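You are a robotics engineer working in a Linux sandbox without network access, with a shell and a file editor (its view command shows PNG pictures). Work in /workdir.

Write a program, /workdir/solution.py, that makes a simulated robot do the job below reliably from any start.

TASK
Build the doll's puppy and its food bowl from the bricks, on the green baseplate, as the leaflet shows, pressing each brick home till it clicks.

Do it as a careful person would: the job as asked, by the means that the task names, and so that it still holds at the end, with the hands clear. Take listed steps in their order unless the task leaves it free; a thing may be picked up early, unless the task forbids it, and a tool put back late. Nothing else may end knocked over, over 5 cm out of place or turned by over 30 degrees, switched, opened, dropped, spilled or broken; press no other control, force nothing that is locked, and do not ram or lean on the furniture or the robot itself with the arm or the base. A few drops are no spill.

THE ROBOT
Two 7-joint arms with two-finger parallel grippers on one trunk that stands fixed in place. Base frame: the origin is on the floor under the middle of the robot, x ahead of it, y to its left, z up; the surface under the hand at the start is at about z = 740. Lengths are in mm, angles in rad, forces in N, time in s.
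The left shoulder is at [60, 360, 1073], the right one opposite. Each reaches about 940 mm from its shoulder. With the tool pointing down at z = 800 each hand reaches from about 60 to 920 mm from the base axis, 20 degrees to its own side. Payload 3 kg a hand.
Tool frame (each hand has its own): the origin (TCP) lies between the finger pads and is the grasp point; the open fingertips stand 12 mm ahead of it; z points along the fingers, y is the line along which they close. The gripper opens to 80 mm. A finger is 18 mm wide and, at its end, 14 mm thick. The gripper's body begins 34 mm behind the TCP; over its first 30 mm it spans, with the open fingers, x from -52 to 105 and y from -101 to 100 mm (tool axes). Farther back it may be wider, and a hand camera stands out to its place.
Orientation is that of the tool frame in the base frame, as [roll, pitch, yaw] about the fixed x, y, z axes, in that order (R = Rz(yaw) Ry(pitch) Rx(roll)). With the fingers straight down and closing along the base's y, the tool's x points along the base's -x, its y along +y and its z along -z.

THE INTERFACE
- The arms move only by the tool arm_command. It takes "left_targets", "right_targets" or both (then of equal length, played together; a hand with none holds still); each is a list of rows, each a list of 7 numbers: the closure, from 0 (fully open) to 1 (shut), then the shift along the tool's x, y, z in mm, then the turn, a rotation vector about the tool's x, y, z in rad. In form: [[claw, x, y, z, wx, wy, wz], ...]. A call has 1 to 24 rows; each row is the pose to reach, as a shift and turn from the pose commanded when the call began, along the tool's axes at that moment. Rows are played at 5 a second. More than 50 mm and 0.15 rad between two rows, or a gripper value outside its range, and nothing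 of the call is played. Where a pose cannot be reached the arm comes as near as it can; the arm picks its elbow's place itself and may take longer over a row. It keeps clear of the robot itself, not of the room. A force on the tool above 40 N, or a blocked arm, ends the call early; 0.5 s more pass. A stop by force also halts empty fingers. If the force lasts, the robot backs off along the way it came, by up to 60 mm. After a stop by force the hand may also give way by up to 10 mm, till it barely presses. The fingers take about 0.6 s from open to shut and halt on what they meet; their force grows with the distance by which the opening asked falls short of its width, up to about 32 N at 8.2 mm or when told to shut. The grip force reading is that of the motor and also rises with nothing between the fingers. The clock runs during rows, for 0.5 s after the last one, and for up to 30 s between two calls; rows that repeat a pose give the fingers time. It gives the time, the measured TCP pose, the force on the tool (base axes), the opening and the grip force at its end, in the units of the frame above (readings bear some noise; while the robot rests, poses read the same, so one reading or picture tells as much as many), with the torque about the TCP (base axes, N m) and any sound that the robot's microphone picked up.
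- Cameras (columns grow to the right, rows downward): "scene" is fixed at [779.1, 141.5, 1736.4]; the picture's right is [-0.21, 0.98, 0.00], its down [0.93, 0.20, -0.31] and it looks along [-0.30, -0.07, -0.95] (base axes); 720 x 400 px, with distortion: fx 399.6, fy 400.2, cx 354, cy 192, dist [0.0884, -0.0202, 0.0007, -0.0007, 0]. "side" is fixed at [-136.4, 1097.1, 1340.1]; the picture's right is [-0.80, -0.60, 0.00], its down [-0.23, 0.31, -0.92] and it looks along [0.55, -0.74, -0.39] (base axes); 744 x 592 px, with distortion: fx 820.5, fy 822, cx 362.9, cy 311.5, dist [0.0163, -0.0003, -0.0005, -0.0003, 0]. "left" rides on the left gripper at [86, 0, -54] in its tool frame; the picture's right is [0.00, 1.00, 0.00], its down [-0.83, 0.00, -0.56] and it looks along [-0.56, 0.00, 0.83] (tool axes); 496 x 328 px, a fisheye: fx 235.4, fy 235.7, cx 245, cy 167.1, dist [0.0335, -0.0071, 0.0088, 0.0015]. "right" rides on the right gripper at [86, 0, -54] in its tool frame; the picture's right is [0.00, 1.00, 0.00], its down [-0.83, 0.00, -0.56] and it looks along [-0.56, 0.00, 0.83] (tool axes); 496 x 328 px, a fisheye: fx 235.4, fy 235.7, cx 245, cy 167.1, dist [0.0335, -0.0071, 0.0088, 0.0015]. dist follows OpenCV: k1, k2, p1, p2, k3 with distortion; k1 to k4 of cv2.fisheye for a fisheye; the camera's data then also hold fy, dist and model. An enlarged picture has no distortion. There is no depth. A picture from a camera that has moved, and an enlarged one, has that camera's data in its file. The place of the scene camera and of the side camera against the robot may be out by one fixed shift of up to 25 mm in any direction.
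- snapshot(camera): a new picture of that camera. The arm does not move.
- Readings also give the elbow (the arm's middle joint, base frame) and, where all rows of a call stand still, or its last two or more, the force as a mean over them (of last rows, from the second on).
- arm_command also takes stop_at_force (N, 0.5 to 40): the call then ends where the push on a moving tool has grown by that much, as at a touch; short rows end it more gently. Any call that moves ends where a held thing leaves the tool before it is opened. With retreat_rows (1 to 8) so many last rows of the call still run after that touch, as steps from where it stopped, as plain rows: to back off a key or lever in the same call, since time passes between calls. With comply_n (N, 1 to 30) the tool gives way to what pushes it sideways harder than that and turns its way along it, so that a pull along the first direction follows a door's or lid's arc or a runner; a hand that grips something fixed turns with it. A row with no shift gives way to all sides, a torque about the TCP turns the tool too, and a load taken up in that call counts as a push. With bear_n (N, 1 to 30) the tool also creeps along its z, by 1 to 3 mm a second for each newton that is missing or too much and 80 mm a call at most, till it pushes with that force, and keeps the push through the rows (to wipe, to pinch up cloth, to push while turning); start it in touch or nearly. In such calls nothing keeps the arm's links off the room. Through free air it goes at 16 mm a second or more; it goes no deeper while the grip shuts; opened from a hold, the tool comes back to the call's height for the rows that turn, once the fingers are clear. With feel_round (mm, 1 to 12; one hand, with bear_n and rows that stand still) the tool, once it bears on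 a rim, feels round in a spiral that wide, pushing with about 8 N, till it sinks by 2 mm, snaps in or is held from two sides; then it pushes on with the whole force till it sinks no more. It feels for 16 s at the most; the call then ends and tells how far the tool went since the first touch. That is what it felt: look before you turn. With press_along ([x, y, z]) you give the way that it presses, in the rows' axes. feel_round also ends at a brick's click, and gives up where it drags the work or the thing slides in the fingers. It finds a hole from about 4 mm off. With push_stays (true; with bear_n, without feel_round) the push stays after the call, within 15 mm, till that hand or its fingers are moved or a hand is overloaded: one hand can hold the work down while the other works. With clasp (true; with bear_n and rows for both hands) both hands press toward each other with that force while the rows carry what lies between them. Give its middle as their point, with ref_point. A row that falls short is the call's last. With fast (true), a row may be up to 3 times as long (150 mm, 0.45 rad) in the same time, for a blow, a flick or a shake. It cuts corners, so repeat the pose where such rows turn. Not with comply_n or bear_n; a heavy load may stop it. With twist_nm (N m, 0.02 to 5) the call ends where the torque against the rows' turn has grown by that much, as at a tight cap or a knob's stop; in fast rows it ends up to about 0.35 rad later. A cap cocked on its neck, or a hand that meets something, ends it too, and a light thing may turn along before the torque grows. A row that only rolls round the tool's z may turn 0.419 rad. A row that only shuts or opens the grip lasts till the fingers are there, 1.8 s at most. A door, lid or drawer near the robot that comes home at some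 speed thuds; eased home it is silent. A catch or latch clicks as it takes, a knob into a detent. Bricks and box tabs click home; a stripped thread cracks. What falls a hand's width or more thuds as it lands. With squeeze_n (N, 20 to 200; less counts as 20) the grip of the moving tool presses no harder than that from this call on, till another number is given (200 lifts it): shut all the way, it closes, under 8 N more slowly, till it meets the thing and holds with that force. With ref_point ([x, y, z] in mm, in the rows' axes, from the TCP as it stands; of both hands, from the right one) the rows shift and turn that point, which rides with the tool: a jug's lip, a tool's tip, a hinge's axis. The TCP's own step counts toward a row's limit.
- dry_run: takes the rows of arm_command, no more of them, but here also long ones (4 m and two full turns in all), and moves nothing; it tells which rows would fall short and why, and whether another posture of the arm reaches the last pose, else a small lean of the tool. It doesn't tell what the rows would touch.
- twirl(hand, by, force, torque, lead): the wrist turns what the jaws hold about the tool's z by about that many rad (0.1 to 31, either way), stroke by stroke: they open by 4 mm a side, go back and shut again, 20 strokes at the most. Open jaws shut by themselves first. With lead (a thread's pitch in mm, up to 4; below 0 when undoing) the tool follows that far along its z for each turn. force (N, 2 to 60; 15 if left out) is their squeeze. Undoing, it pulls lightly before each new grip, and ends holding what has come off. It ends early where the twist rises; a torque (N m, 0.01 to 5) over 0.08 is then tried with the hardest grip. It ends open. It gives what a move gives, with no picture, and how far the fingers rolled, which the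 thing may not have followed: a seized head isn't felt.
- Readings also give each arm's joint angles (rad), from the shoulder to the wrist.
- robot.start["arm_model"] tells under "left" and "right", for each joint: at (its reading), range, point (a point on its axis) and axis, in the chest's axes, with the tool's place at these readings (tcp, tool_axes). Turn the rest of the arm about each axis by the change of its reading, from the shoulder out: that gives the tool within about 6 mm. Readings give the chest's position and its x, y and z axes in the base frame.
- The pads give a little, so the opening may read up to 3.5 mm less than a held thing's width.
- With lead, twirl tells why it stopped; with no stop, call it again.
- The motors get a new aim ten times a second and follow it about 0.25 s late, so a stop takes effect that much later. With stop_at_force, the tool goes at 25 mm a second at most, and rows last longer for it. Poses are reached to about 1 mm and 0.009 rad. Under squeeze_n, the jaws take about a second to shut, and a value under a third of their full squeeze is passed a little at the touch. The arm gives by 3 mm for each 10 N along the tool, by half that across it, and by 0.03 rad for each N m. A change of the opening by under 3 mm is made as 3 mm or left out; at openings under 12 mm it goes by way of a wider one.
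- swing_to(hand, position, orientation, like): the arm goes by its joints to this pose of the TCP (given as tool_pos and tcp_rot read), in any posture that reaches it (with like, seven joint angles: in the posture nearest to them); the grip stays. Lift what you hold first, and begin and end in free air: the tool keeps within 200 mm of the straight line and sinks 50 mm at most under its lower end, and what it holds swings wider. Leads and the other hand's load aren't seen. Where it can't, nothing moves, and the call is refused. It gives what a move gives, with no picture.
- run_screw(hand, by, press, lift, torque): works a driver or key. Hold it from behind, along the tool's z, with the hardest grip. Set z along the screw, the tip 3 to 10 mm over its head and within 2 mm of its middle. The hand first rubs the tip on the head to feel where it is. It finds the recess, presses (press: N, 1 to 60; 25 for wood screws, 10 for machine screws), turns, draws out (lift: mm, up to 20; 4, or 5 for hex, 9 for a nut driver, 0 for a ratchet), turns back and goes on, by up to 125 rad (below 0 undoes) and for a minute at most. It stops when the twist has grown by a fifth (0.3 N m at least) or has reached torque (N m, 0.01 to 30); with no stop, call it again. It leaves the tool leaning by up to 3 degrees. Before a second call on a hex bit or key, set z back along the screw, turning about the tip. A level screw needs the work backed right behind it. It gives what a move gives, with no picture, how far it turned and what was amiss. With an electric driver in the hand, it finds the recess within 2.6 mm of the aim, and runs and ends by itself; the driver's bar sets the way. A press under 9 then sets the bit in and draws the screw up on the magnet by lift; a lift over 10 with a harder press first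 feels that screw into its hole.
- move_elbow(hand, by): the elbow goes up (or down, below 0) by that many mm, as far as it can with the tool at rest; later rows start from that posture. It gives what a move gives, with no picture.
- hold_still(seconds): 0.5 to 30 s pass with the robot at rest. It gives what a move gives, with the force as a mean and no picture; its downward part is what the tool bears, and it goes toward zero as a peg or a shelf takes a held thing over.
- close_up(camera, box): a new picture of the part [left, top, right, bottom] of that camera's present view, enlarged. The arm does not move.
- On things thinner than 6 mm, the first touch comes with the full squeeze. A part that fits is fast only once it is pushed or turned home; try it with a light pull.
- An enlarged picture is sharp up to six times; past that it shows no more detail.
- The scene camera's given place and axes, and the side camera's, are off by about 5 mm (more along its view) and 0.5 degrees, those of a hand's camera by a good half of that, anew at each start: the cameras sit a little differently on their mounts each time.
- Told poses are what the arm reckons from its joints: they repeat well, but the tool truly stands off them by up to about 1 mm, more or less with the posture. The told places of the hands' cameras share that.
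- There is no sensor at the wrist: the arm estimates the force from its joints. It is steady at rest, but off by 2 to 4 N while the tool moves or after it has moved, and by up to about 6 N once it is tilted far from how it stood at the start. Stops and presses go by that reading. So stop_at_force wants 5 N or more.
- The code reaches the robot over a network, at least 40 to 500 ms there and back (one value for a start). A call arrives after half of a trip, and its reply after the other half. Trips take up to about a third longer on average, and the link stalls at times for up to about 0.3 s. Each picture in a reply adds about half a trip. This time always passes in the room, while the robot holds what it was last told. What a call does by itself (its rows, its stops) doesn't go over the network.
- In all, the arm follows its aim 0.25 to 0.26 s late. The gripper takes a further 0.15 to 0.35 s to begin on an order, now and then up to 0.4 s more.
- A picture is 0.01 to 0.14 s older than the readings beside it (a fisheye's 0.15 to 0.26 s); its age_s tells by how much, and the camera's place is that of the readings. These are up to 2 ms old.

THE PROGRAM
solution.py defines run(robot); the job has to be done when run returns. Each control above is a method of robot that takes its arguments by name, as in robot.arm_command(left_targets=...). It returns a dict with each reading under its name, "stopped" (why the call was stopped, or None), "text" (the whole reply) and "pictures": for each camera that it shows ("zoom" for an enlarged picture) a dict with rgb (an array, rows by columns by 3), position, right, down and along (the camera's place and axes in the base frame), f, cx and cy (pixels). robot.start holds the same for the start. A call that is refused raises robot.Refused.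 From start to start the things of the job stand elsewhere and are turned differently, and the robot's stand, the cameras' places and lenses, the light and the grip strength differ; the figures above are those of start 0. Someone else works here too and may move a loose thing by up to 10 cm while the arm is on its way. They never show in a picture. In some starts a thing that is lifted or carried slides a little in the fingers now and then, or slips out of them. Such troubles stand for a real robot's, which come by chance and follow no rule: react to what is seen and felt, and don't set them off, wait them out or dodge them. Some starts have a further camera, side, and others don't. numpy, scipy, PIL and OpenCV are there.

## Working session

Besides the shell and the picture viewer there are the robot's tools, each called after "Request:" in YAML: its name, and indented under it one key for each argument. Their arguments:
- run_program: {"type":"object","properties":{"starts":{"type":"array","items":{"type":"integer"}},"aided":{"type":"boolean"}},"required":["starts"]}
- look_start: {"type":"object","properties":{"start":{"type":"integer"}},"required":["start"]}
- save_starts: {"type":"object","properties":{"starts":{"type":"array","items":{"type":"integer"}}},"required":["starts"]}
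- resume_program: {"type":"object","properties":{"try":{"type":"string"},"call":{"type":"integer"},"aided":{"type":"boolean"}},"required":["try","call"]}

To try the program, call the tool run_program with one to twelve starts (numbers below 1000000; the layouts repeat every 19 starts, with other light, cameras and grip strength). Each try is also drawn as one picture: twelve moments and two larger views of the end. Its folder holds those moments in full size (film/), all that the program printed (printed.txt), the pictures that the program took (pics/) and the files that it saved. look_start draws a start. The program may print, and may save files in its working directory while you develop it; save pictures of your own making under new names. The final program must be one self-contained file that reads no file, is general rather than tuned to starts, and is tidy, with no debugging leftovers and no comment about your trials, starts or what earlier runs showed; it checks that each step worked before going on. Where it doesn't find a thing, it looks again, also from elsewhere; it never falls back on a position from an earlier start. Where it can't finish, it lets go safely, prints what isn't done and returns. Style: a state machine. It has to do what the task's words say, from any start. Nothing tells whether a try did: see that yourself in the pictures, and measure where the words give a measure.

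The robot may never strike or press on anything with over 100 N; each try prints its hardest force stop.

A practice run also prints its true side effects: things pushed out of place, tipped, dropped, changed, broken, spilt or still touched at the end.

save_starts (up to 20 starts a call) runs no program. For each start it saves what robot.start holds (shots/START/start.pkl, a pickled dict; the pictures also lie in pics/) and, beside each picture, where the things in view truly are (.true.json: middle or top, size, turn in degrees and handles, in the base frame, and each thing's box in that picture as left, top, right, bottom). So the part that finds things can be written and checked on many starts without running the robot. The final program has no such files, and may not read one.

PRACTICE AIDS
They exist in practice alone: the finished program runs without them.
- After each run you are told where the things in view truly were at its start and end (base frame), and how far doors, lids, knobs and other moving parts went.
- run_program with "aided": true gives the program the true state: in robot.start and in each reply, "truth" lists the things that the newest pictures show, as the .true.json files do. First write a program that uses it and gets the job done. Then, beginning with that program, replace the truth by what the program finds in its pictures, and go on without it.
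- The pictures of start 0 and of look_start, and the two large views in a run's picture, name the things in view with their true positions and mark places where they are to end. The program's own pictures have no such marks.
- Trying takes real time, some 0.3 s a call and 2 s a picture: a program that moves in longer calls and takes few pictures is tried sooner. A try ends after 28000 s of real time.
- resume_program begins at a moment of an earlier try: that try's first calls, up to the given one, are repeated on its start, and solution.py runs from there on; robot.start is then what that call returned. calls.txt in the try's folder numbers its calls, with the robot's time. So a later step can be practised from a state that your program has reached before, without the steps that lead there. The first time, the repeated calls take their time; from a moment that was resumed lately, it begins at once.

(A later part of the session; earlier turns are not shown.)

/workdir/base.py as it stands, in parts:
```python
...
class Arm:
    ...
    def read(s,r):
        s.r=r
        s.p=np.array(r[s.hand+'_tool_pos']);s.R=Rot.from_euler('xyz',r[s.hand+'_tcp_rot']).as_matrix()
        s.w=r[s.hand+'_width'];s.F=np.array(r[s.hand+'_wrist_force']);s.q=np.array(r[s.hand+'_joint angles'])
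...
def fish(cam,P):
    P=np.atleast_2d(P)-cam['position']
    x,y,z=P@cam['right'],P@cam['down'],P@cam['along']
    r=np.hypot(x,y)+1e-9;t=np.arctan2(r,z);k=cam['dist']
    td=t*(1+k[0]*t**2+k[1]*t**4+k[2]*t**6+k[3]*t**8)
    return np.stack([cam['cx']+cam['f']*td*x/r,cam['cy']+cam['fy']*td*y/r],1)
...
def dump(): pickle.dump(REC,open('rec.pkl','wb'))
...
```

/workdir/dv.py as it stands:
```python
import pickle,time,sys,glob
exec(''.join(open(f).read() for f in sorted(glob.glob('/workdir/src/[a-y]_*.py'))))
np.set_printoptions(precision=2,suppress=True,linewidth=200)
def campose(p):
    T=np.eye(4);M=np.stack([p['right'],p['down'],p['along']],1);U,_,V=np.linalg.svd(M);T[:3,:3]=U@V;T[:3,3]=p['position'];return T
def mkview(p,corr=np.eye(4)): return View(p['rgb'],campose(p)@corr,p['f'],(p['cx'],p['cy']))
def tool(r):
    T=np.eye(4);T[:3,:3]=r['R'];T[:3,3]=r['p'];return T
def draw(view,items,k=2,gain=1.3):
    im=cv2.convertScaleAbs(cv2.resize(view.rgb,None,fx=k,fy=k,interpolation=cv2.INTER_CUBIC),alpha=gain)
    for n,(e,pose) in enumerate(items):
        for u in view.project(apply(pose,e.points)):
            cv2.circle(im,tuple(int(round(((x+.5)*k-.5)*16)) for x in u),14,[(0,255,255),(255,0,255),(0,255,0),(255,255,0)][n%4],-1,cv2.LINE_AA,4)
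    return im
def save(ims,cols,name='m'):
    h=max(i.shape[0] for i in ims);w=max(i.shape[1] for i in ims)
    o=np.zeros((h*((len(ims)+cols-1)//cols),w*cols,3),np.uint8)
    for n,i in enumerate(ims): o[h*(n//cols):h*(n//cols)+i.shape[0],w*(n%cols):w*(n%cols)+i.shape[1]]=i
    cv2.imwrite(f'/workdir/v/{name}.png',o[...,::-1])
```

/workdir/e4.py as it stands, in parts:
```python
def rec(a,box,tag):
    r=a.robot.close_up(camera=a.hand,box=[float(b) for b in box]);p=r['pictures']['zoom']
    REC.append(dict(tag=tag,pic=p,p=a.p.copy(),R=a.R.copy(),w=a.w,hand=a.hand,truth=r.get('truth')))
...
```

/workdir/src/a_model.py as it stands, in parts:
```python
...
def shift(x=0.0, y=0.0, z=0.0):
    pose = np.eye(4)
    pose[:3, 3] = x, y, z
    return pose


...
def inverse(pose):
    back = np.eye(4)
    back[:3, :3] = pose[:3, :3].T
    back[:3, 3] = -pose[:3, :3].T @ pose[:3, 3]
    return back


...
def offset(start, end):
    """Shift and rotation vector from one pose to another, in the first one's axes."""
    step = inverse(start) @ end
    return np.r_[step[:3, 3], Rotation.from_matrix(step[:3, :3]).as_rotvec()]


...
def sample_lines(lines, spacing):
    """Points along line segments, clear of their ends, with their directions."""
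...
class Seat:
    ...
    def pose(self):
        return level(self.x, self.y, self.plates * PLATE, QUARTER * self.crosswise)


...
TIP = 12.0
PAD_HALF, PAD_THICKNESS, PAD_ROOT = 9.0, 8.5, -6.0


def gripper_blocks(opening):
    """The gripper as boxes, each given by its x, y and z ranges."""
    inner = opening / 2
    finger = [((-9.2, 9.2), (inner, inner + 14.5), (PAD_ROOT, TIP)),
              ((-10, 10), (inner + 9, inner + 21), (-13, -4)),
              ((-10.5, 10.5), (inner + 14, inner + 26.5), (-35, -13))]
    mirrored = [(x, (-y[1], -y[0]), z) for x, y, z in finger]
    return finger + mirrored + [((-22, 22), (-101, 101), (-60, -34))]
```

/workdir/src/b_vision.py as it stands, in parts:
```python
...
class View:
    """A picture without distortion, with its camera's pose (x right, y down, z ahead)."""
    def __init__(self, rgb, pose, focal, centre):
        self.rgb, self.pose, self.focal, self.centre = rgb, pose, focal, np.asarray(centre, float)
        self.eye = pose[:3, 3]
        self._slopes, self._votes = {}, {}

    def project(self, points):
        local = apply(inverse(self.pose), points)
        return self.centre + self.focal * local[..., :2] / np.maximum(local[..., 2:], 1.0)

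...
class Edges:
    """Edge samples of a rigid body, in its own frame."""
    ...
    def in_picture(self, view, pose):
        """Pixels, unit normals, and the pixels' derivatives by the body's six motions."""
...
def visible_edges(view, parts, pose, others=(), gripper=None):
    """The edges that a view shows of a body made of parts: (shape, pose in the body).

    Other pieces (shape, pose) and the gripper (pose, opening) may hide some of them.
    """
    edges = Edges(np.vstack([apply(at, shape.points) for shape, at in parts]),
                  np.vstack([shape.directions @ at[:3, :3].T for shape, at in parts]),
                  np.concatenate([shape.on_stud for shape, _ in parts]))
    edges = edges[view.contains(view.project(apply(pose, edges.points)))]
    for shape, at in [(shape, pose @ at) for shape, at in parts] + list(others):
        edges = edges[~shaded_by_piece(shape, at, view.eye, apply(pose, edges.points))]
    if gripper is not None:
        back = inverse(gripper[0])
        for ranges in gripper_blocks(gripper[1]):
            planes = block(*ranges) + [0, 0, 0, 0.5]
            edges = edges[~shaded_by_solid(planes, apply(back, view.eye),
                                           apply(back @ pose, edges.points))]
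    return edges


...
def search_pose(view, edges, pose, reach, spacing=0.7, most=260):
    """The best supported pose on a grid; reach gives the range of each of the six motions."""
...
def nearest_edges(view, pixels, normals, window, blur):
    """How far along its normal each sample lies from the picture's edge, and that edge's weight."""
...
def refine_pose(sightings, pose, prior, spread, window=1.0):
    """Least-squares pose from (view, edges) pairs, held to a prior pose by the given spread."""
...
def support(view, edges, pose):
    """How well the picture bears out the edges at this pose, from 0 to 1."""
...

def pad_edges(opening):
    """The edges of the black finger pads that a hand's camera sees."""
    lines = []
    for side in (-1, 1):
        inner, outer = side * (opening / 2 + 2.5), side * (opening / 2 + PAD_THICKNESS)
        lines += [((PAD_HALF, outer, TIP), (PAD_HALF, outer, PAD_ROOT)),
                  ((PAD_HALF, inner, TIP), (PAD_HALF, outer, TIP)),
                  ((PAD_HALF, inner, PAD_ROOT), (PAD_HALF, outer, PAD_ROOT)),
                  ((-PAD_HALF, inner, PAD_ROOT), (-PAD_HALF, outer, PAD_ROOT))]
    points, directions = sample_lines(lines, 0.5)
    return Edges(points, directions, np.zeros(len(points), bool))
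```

View /workdir/start0/pics/000_scene.png

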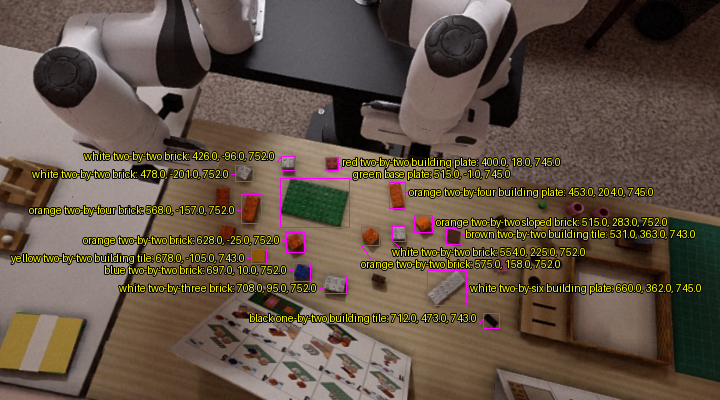

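```bash
cd /workdir; cat > d7.py <<'E'
from dv import *
ims=[]
for n in ('2left','2right','0left','18left'):
    sg=pickle.load(open(f'/tmp/sg{n}.pkl','rb'))
    for v,e in sg[:3]:
        print(n,v.pose[:3,3],v.focal,v.centre, e.points[0])
    if n in('2left','0left'):
        ims+=[draw(v,[(e[:0],np.eye(4))],2,1.8)[330:700] for v,e in sg[:3]]
save(ims,2)
E
python3 d7.py
```

```text
2left [ 83.63   0.88 -51.46] 399.7 [247.8  82.6] [  9.   -48.45  11.65]
2left [ 83.63   0.88 -51.46] 399.7 [247.8  82.6] [  9.   -28.55  11.65]
2left [ 83.63   0.88 -51.46] 399.7 [247.8  82.6] [ 9.   -8.5  11.65]
2right [ 85.21   0.19 -54.05] 399.7 [247.8  82.6] [  9.   -48.45  11.65]
2right [ 85.21   0.19 -54.05] 399.7 [247.8  82.6] [  9.   -28.55  11.65]
2right [ 85.21   0.19 -54.05] 399.7 [247.8  82.6] [ 9.   -8.5  11.65]
0left [ 86.61  -3.14 -54.03] 399.7 [247.8  82.6] [  9.   -48.45  11.65]
0left [ 86.61  -3.14 -54.03] 399.7 [247.8  82.6] [  9.   -28.45  11.65]
0left [ 86.61  -3.14 -54.03] 399.7 [247.8  82.6] [ 9.   -8.5  11.65]
18left [ 88.02   0.44 -56.74] 399.7 [247.8  82.6] [  9.   -48.45  11.65]
18left [ 88.02   0.44 -56.74] 399.7 [247.8  82.6] [  9.   -28.45  11.65]
18left [ 88.02   0.44 -56.74] 399.7 [247.8  82.6] [ 9.   -8.5  11.65]
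```

View /workdir/v/m.png

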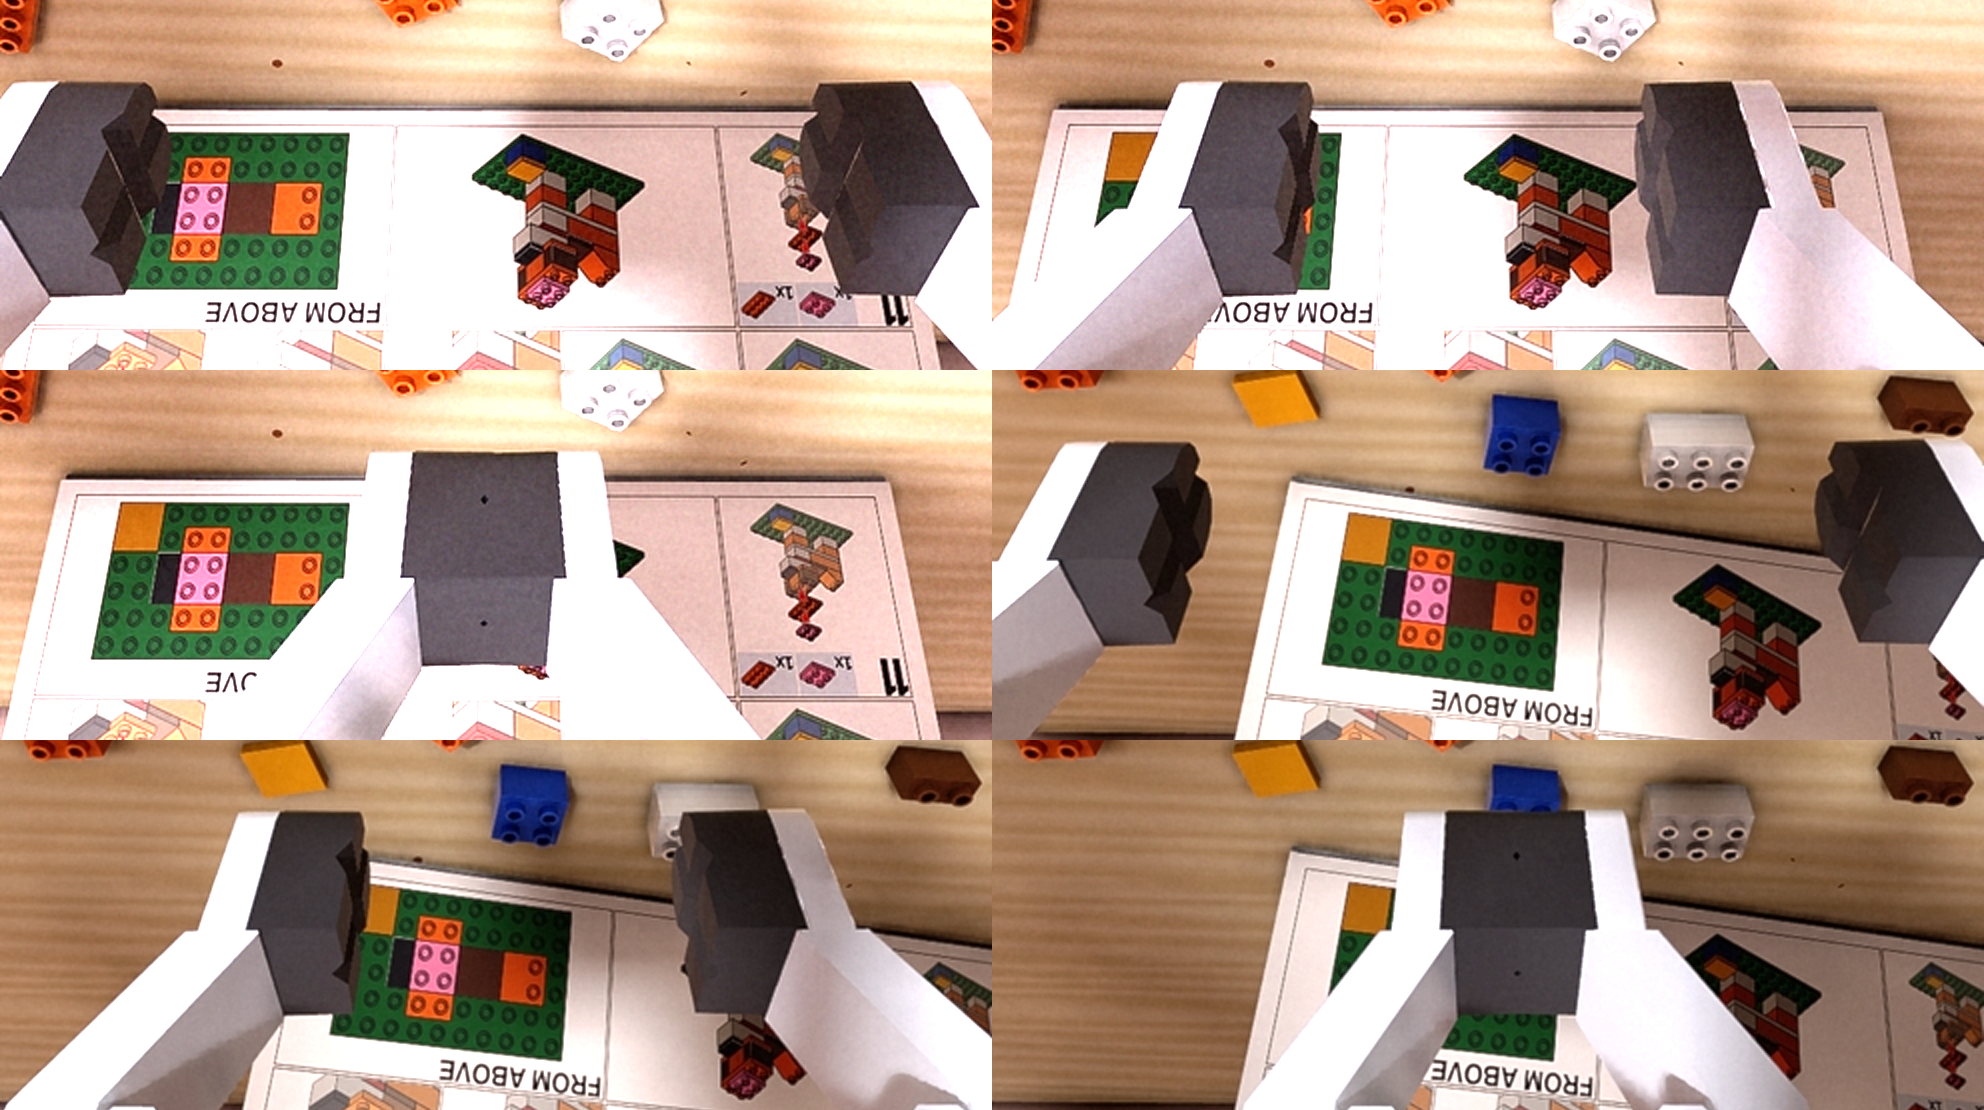

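```bash
cd /workdir; cat > d7.py <<'E'
from dv import *
from scipy.optimize import least_squares
def lines(p,w):
    x1,t1,z1,x2,t2,z2,x3,t3,z3=p
    L=[]
    for s in(-1,1):
        i=w/2
        L+=[((x1,s*(i+t1),z1),(x2,s*(i+t2),z2)),((x1,s*(i+3),z1),(x1,s*(i+t1+3),z1)),((x2,s*(i+3),z2),(x2,s*(i+t2),z2)),((x3,s*(i+2),z3),(x3,s*(i+t3),z3)),((x2,s*(i+t3),z2),(x3,s*(i+t3),z3))]
    L=np.array(L);f=np.linspace(.12,.88,14)
    P=(L[:,:1]+f[None,:,None]*(L[:,1:]-L[:,:1])).reshape(-1,3);D=np.repeat(L[:,1]-L[:,0],14,0);D/=np.linalg.norm(D,axis=1,keepdims=True)
    return Edges(P,D,np.zeros(len(P),bool))
ims=[]
for n in ('2left','2right','0left','0right','18left','8left'):
    sg=pickle.load(open(f'/tmp/sg{n}.pkl','rb'))
    ws=[2*(-e.points[0,1]-8.5) for v,e in sg]
    p=np.array([9,9,8.5,9,9,-7,-9,7.7,-7.])
    use=sg[:2]
    dy=0
    for win in(9,9,6,4,3,2,2):
        T=[]
        for (v,_),w in zip(use,ws):
            e=lines(p,w);px,nm,_=e.in_picture(v,shift(y=dy));er,wt=nearest_edges(v,px,nm,win,1.0);T.append((px+er[:,None]*nm,nm,wt))
        def res(q):
            return np.concatenate([((v.project(lines(q[:9],w).points+[0,q[9],0])-t[0])*t[1]).sum(1)*np.sqrt(t[2]) for (v,_),w,t in zip(use,ws,T)]+[.02*(q[:9]-p)])
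        s=least_squares(res,np.r_[p,dy],loss='cauchy',f_scale=win/4);p=s.x[:9];dy=s.x[9]
    print(n,ws,p,dy,np.median(np.abs(s.fun)))
    if n in('2left','0left'): ims+=[draw(v,[(lines(p,w),shift(y=dy))],2,1.8)[330:700] for (v,_),w in zip(sg[:3],ws)]
save(ims,2)
E
python3 d7.py
```

```text
2left [np.float64(79.9), np.float64(40.1), np.float64(0.0)] [ 8.66  9.31  8.6   9.5   8.89 -7.11 -7.42  7.78 -7.16] -0.035263198111629715 0.15326218259722635
2right [np.float64(79.9), np.float64(40.1), np.float64(0.0)] [ 9.41  9.38  8.41 10.49  8.89 -7.29 -6.66  7.79 -7.35] 0.014929544419141374 0.15501835047673995
0left [np.float64(79.9), np.float64(39.9), np.float64(0.0)] [ 8.46  9.58  9.46  9.52  9.07 -6.36 -7.75  8.06 -6.39] -0.11972349184101018 0.12330236857988966
0right [np.float64(79.9), np.float64(39.9), np.float64(0.0)] [ 8.5   9.48  8.5   9.51  9.06 -7.22 -7.73  7.96 -7.23] -0.23958878514917714 0.13912026911151712
18left [np.float64(79.9), np.float64(39.9), np.float64(0.0)] [ 8.42  9.63  9.89  9.72  8.98 -6.   -7.39  7.93 -6.05] -0.14117722743894848 0.1115322322807378
8left [np.float64(80.0), np.float64(40.0), np.float64(0.0)] [ 8.    9.51 10.09  8.96  9.03 -5.7  -8.2   7.96 -5.71] 0.024232052742805273 0.15179222452536603
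```

View /workdir/v/m.png

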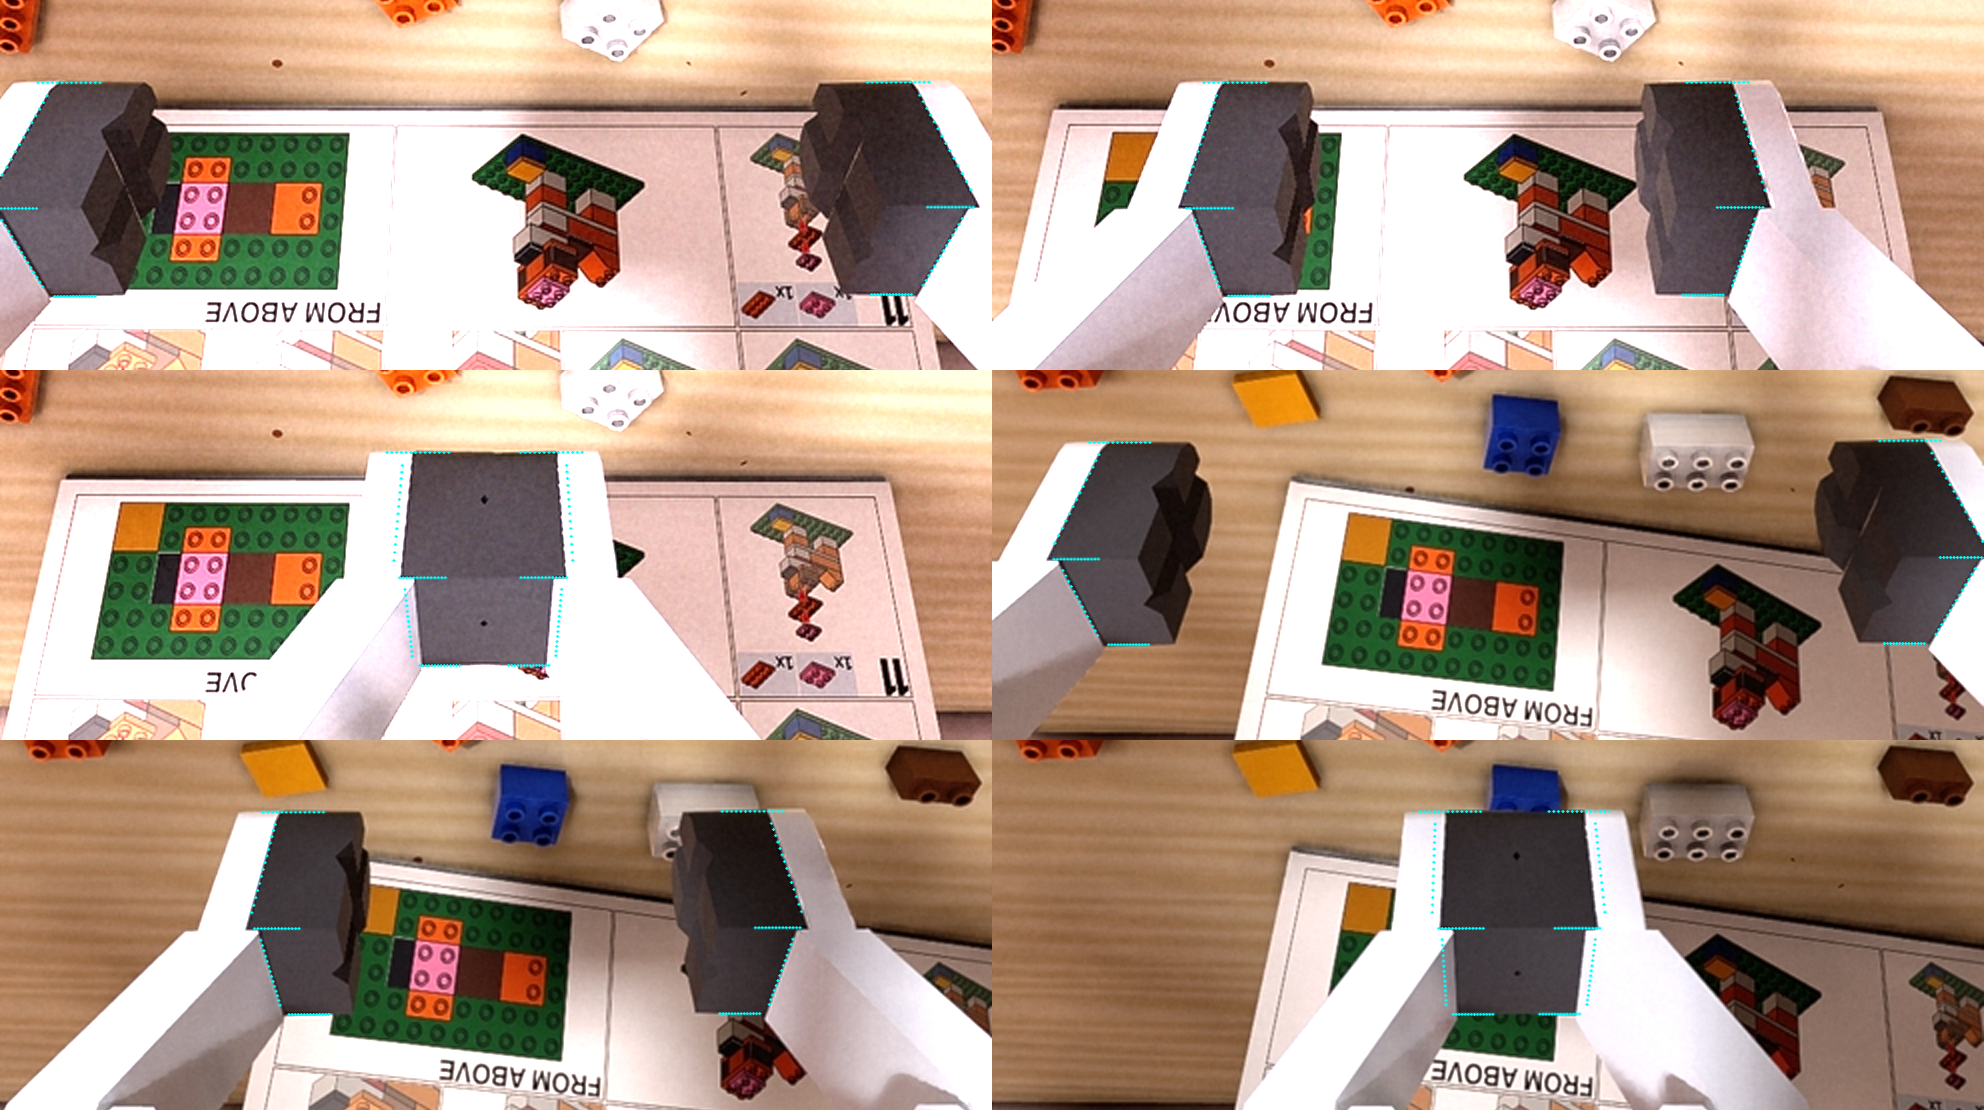

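```bash
cd /workdir; python3 - <<'E'
import re
s=open('src/a_model.py').read()
s=s.replace("""PAD_HALF, PAD_THICKNESS, PAD_ROOT = 9.0, 8.5, -6.0


def gripper_blocks(opening):
    \"\"\"The gripper as boxes, each given by its x, y and z ranges.\"\"\"
    inner = opening / 2
    finger = [((-9.2, 9.2), (inner, inner + 14.5), (PAD_ROOT, TIP)),
              ((-10, 10), (inner + 9, inner + 21), (-13, -4)),
              ((-10.5, 10.5), (inner + 14, inner + 26.5), (-35, -13))]
    mirrored = [(x, (-y[1], -y[0]), z) for x, y, z in finger]
    return finger + mirrored + [((-22, 22), (-101, 101), (-60, -34))]
""","""WIDEST = 80.0
# Boxes, each given by its x, y and z ranges; a finger's y counts from its pad.
FINGER = [((-9.4, 9.4), (0, 14.5), (-7, TIP)), ((-10, 10), (8, 21), (-13, -4)),
          ((-10.5, 10.5), (12, 26.5), (-35, -13))]
PALM = ((-22, 22), (-101, 101), (-66, -34))
HOUSING = [((-30, 30), (-101, 101), (-112, -66)), ((-55, 0), (-15, 15), (-112, -45)),
           ((0, 106), (-18, 18), (-112, -50)), ((-48, 48), (-92, 48), (-170, -110)),
           ((-75, 75), (-75, 75), (-260, -150))]


def finger_blocks(opening):
    near = [(x, (opening / 2 + y[0], opening / 2 + y[1]), z) for x, y, z in FINGER]
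    return near + [(x, (-y[1], -y[0]), z) for x, y, z in near]
""")
open('src/a_model.py','w').write(s)
s=open('src/b_vision.py').read()
s=s.replace("for ranges in gripper_blocks(gripper[1]):","for ranges in finger_blocks(gripper[1]) + [PALM]:")
i=s.index('def pad_edges')
s=s[:i]+'''def pad_edges(opening):
    """The edges of the black finger pads that a hand's camera sees, in the tool frame."""
    outline = np.array([[(8.6, 9.5, 9.0), (9.6, 9.0, -6.7)], [(8.6, 3.0, 9.0), (8.6, 12.0, 9.0)],
                        [(9.6, 3.0, -6.7), (9.6, 9.0, -6.7)], [(-7.5, 2.0, -6.7), (-7.5, 7.9, -6.7)],
                        [(9.6, 7.9, -6.7), (-7.5, 7.9, -6.7)]]) + [0, opening / 2, 0]
    points, directions = sample_lines([*outline, *(outline * [1, -1, 1])], 0.6)
    return Edges(points, directions, np.zeros(len(points), bool))


'''
open('src/b_vision.py','w').write(s)
E
cat > d8.py <<'E'
from dv import *
import time
for s in(0,2,8,18):
  R=pickle.load(open(f'runs/006_start{s}/rec.pkl','rb'))
  for h in('left','right'):
    F=[r for r in R if r['tag']=='fingers' and r['hand']==h][:2]
    if not F: continue
    t=time.time()
    M=inverse(tool(F[0]))@campose(F[0]['pic'])
    sg=[(View(r['pic']['rgb'],M,r['pic']['f'],(r['pic']['cx'],r['pic']['cy'])),pad_edges(r['w'])) for r in F]
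    p=search_pose(*sg[1],np.eye(4),[9,9,9,0,0,0],1.0)
    p0=p
    p=refine_pose(sg,p,np.eye(4),[5,5,5,.006,.006,.006],1.5)
    p=refine_pose(sg,p,np.eye(4),[5,5,5,.006,.006,.006],.6)
    Mc=inverse(p)@M
    ref=pickle.load(open(f'/tmp/sg{s}{h}.pkl','rb'))[0][0].pose
    d=ref@inverse(Mc)
    print(s,h,p0[:3,3],offset(np.eye(4),p)*[1,1,1,1e3,1e3,1e3],[round(support(v,e,p),2) for v,e in sg],'vs plate',offset(np.eye(4),d)*[1,1,1,1e3,1e3,1e3],round(time.time()-t,2))
E
python3 d8.py; python3 - <<'E'
import json,pickle
R=pickle.load(open('/workdir/runs/006_start0/rec.pkl','rb'))
print([r['tag'] for r in R]); print(R[0].keys()); print(R[0]['truth'][:2]); print({k:v for k,v in R[0]['pic'].items() if k!='rgb'})
E
cat e4.py | head -40
```

```text
0 left [0. 4. 1.] [ 0.05  3.88  0.5   0.96  0.22 -2.02] [0.84, 0.86] vs plate [ 0.11 -0.13  0.16 -0.01 -4.38 -0.02] 0.16
0 right [-2.  2.  6.] [-1.41  2.03  5.42  2.03 -0.1  -0.55] [0.85, 0.81] vs plate [-0.04 -0.25 -0.61 -1.   -2.62  1.35] 0.1
2 left [ 2. -1. -3.] [ 1.69 -1.05 -2.93  0.62 -0.74  3.11] [0.8, 0.85] vs plate [-0.24 -0.06 -0.28 -1.65  0.55 -1.47] 0.12
2 right [1. 0. 0.] [ 1.02 -0.42  0.07  2.73 -0.45  0.73] [0.84, 0.84] vs plate [ 0.64 -0.01 -0.49 -1.31 -1.78 -2.43] 0.09
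8 left [ 5. -2. -5.] [ 5.74 -1.98 -5.71  2.42 -2.21 -0.77] [0.64, 0.84] vs plate [-0.57  0.01  0.94 -1.01  6.02  0.19] 0.1
18 left [-1. -1.  2.] [-1.77 -1.3   2.52 -1.95 -1.41  2.52] [0.86, 0.84] vs plate [ 0.09 -0.13  0.65  0.44  1.34  0.3 ] 0.11
['start', 'survey_left0', 'survey_left0', 'survey_left0', 'survey_left0', 'survey_left0', 'survey_left0', 'survey_left1', 'survey_left1', 'survey_left1', 'survey_left1', 'survey_left1', 'survey_left1', 'survey_right0', 'survey_right0', 'survey_right0', 'survey_right0', 'survey_right0', 'survey_right0', 'survey_right1', 'survey_right1', 'survey_right1', 'survey_right1', 'survey_right1', 'survey_right1', 'calib', 'calib', 'calib', 'calib', 'fingers', 'fingers', 'fingers', 'step', 'step', 'step', 'step', 'step', 'step', 'step', 'step', 'step', 'step', 'calib', 'calib', 'calib', 'calib', 'fingers', 'fingers', 'fingers']
dict_keys(['tag', 'start'])
def rec(a,box,tag):
    r=a.robot.close_up(camera=a.hand,box=[float(b) for b in box]);p=r['pictures']['zoom']
    REC.append(dict(tag=tag,pic=p,p=a.p.copy(),R=a.R.copy(),w=a.w,hand=a.hand,truth=r.get('truth')))
def run(robot):
    import builtins
    pr=builtins.print;builtins.print=lambda *a,**k:None
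    arms={h:Arm(robot,h) for h in('left','right')}
    REC.append(dict(tag='start',start=robot.start))
    for h,s,y0 in(('left',1,270),('right',-1,-250)):
        a=arms[h]
        for k,(x,xs) in enumerate(((440,(310,520,730)),(690,(590,800,1030)))):
            a.go([x,y0,1060],down(0))
            c=camnow(a)
            ys=y0+np.array([-345,-115,115,345])
            for i in range(2):
                for j in range(3):
                    X,Y=np.meshgrid(np.linspace(xs[i],xs[i+1],5),np.linspace(ys[j],ys[j+1],5))
                    u=fish(c,np.stack([X.ravel(),Y.ravel(),0*X.ravel()+745],1))
                    rec(a,[max(0,u[:,0].min()),max(0,u[:,1].min()),min(496,u[:,0].max()),min(328,u[:,1].max())],f'survey_{h}{k}')
        a.go([420,s*380,1060],down(0))
    b=[t for t in robot.start['truth'] if 'green' in t['name']][0];bc=np.array(b['centre'])
    for h,s in(('left',1),('right',-1)):
        a=arms[h]
        if np.hypot(bc[0]-60,bc[1]-360*s)>760: continue
        a.go([bc[0]-40,bc[1],950],down(0))
        for yaw in (0,1.2,0,-1.2):
            R=down(yaw);p=bc+[0,0,110]+R@[25,0,0]
            a.go(p,R)
            u=fish(camnow(a),bc)[0]
            rec(a,[u[0]-90,max(0,u[1]-90),u[0]+90,u[1]+90],'calib')
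        a.go([bc[0]-40,bc[1],950],down(0))
        for cl in(0,.5,1):
            a.claw=cl;a.cmd([[cl,0,0,0,0,0,0]])
            rec(a,[125,200,365,300],'fingers')
        a.claw=0
        if robot.start['left_tool_pos'][0]==469.7 and h=='left':
            a.go(bc+[0,0,60],down(0))
            u=fish(camnow(a),bc)[0]
            for k in range(10):
                a.cmd([[0,0,.25,0,0,0,0]] if k<6 else [[0,0,0,0,0,0,.002]])Traceback (most recent call last):
  File "<stdin>", line 3, in <module>
KeyError: 'truth'
```

```bash
cd /workdir
cat > src/c_finding.py <<'E'
# ---------------------------------------------------------------- finding things on the table


def plan_view(views, low, high, z, grain):
    """Pictures taken from one place, joined into one that looks straight down on a plane.

    It spans the rectangle from low to high (x, y) at the given mm per pixel, with the
    base's y to the right and its x downward.  What no picture shows stays black.
    """
    eye = views[0].eye
    pose = np.array([[0, 1, 0, eye[0]], [1, 0, 0, eye[1]], [0, 0, -1, eye[2]], [0, 0, 0, 1.0]])
    rows, columns = ((np.asarray(high) - low) / grain).astype(int)
    plan = View(None, pose, (eye[2] - z) / grain, (eye[:2] - low)[::-1] / grain)
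    total, weight = np.zeros((rows, columns, 3), np.float32), np.zeros((rows, columns), np.float32)
    for view in views:
        mapping = plan.matrix @ pose[:3, :3].T @ view.pose[:3, :3] @ np.linalg.inv(view.matrix)
        inside = np.zeros(view.rgb.shape[:2], np.uint8)
        inside[2:-2, 2:-2] = view.rgb[2:-2, 2:-2].any(-1)
        share = np.minimum(cv2.distanceTransform(inside, cv2.DIST_C, 3), 20)
        share = cv2.warpPerspective(share, mapping, (columns, rows))
        shrink = 0.4 * grain * view.focal / (eye[2] - z)
        source = cv2.GaussianBlur(view.rgb, (0, 0), shrink) if shrink > 0.6 else view.rgb
        total += cv2.warpPerspective(source, mapping, (columns, rows)) * share[..., None]
        weight += share
    plan.rgb = (total / np.maximum(weight, 1e-6)[..., None]).astype(np.uint8)
    return plan


E
python3 - <<'E'
s=open('/workdir/src/b_vision.py').read()
s=s.replace("""        self.eye = pose[:3, 3]
""","""        self.eye = pose[:3, 3]
        self.matrix = np.array([[focal, 0, centre[0]], [0, focal, centre[1]], [0, 0, 1.0]])
""")
open('/workdir/src/b_vision.py','w').write(s)
E
cat > d9.py <<'E'
from dv import *
out=[]
S={}
for s in(0,2,8,18):
  R=pickle.load(open(f'runs/006_start{s}/rec.pkl','rb'))
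  truth={}
  for r in R[1:]:
    for t in (r['truth'] or []) if r['tag'].startswith('survey') else []: truth[(t['name'],round(t['centre'][0]/10),round(t['centre'][1]/10))]=t
  for h,y0 in(('left',270),('right',-250)):
    F=[r for r in R if r['tag']=='fingers' and r['hand']==h][:2]
    corr=np.eye(4)
    if F:
      M=inverse(tool(F[0]))@campose(F[0]['pic']);corr=inverse(M)@pickle.load(open(f'/tmp/sg{s}{h}.pkl','rb'))[0][0].pose
    for k,(x0,x1) in enumerate(((310,730),(590,1030))):
      vs=[mkview(r['pic'],corr) for r in R if r['tag']==f'survey_{h}{k}']
      t=time.time();pv=plan_view(vs,np.array([x0,y0-345]),[x1,y0+345],740,.7)
      out.append((s,h,k,pv.rgb,pv.pose,pv.focal,pv.centre,list(truth.values())))
  print(s,len(truth),time.time()-t)
pickle.dump(out,open('/tmp/plans.pkl','wb'))
print(list(truth.values())[0]); print([t['name'] for t in truth.values()])
save([o[3] for o in out if o[0] in(2,)],2)
E
python3 d9.py
```

```text
0 16 0.057291507720947266
2 16 0.056264400482177734
8 16 0.05789661407470703
18 16 0.05615639686584473
{'name': 'green base plate', 'centre': [692.0, 90.0, 745.0], 'size': [160.0, 96.0, 11.0], 'yaw': -97.0, 'tilt': 0, 'foot_top_z': [740.0, 751.0]}
['green base plate', 'white two-by-two brick', 'white two-by-two brick', 'orange two-by-two brick', 'orange two-by-two brick', 'blue two-by-two brick', 'yellow two-by-two building tile', 'white two-by-six building plate', 'orange two-by-four brick', 'white two-by-two brick', 'brown two-by-two building tile', 'orange two-by-two sloped brick', 'red two-by-two building plate', 'white two-by-three brick', 'orange two-by-four building plate', 'black one-by-two building tile']
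```

View /workdir/v/m.png

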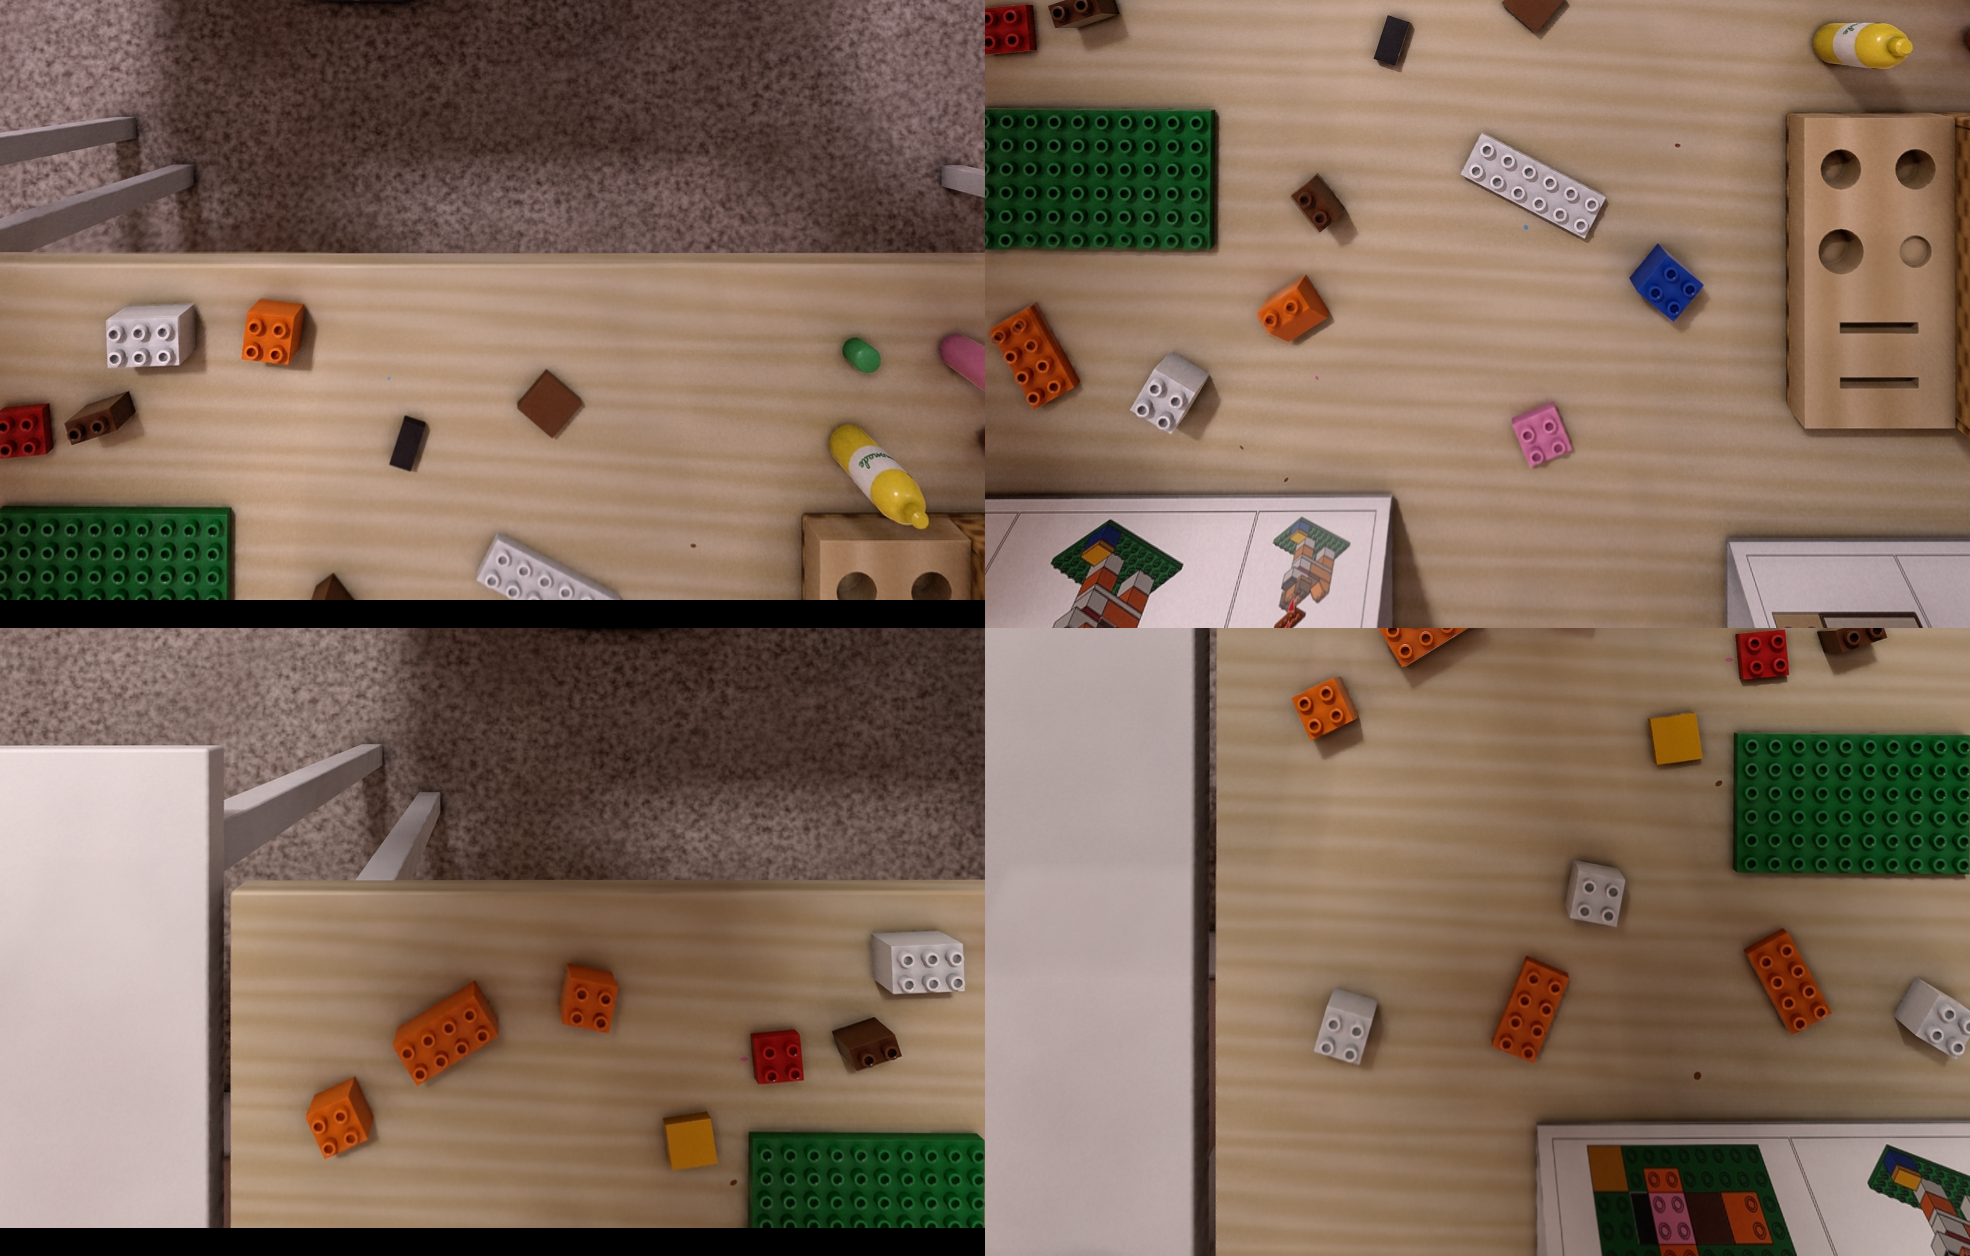

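```bash
cd /workdir; cat > d10.py <<'E'
from dv import *
import json
from base import fish
D={}
W=[]
for s in range(19):
    st=pickle.load(open(f'shots/{s}/start.pkl','rb'))
    for h in('left','right'):
        f=glob.glob(f'shots/{s}/pics/*{h}.true.json')
        T=json.load(open(f[0]));T=T if isinstance(T,list) else T.get('things',T)
        c=st['pictures'][h];rgb=c['rgb'].astype(np.float32)
        b=cv2.GaussianBlur(rgb,(0,0),.8)
        P=[np.array(t['centre'])+[dx,dy,0] for t in T for dx,dy in((40,0),(-40,0),(0,40),(0,-40))]
        if len(T)<3: continue
        u=fish(c,np.array(P)).round().astype(int);u=u[(u[:,0]>5)&(u[:,0]<490)&(u[:,1]>5)&(u[:,1]<200)]
        if len(u)<8: continue
        wood=np.median(b[u[:,1],u[:,0]],0);W.append(wood)
        for t in T:
            u=fish(c,np.array(t['centre'])+[0,0,t['size'][2]/2-2])[0].round().astype(int)
            if not(5<u[0]<490 and 5<u[1]<200) or 'box' not in t and 0: continue
            col=np.median(rgb[u[1]-2:u[1]+3,u[0]-2:u[0]+3].reshape(-1,3),0)
            D.setdefault(t['name'].split()[0],[]).append(col/wood*[170,135,100])
W=np.array(W);print('wood',np.percentile(W,[0,50,100],axis=0));L=np.log(W[:,[0,2]]/W[:,1:2]);print(np.percentile(L,[0,10,50,90,100],axis=0).T)
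im=np.full((800,800,3),255,np.uint8)
for k,v in D.items():
    v=np.array(v);ch=v/v.sum(1,keepdims=True)
    print(k,len(v),'rgb',np.median(v,0).round(),'r',np.percentile(ch[:,0],[5,50,95]),'g',np.percentile(ch[:,1],[5,50,95]),'b',np.percentile(ch[:,2],[5,50,95]),'max',np.percentile(v.max(1)/170,[5,50,95]))
E
python3 d10.py
```

```text
wood [[ 89.54  69.79  53.62]
 [122.62  97.33  71.4 ]
 [151.28 119.63  91.26]]
[[ 0.18  0.2   0.25  0.32  0.41]
 [-0.4  -0.36 -0.31 -0.23 -0.22]]
green 36 rgb [14. 70. 20.] r [0.1  0.13 0.2 ] g [0.6  0.68 0.74] b [0.14 0.19 0.23] max [0.17 0.41 0.51]
white 126 rgb [176. 156. 152.] r [0.35 0.36 0.4 ] g [0.32 0.33 0.33] b [0.28 0.31 0.32] max [0.73 1.04 1.24]
orange 139 rgb [175.  62.   7.] r [0.61 0.72 0.79] g [0.19 0.25 0.28] b [0.01 0.03 0.12] max [0.71 1.03 1.3 ]
blue 29 rgb [ 14.  32. 100.] r [0.06 0.11 0.34] g [0.19 0.21 0.3 ] b [0.35 0.69 0.72] max [0.51 0.6  0.77]
yellow 26 rgb [190. 113.   4.] r [0.59 0.62 0.63] g [0.35 0.37 0.39] b [0.   0.01 0.05] max [0.99 1.12 1.37]
brown 24 rgb [86. 37. 15.] r [0.58 0.62 0.66] g [0.25 0.27 0.29] b [0.09 0.11 0.14] max [0.4  0.51 0.55]
red 31 rgb [122.   8.   7.] r [0.65 0.88 0.93] g [0.04 0.07 0.21] b [0.03 0.05 0.14] max [0.53 0.72 0.91]
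black 33 rgb [29. 17. 17.] r [0.4  0.46 0.54] g [0.26 0.29 0.33] b [0.17 0.25 0.3 ] max [0.11 0.17 0.56]
```

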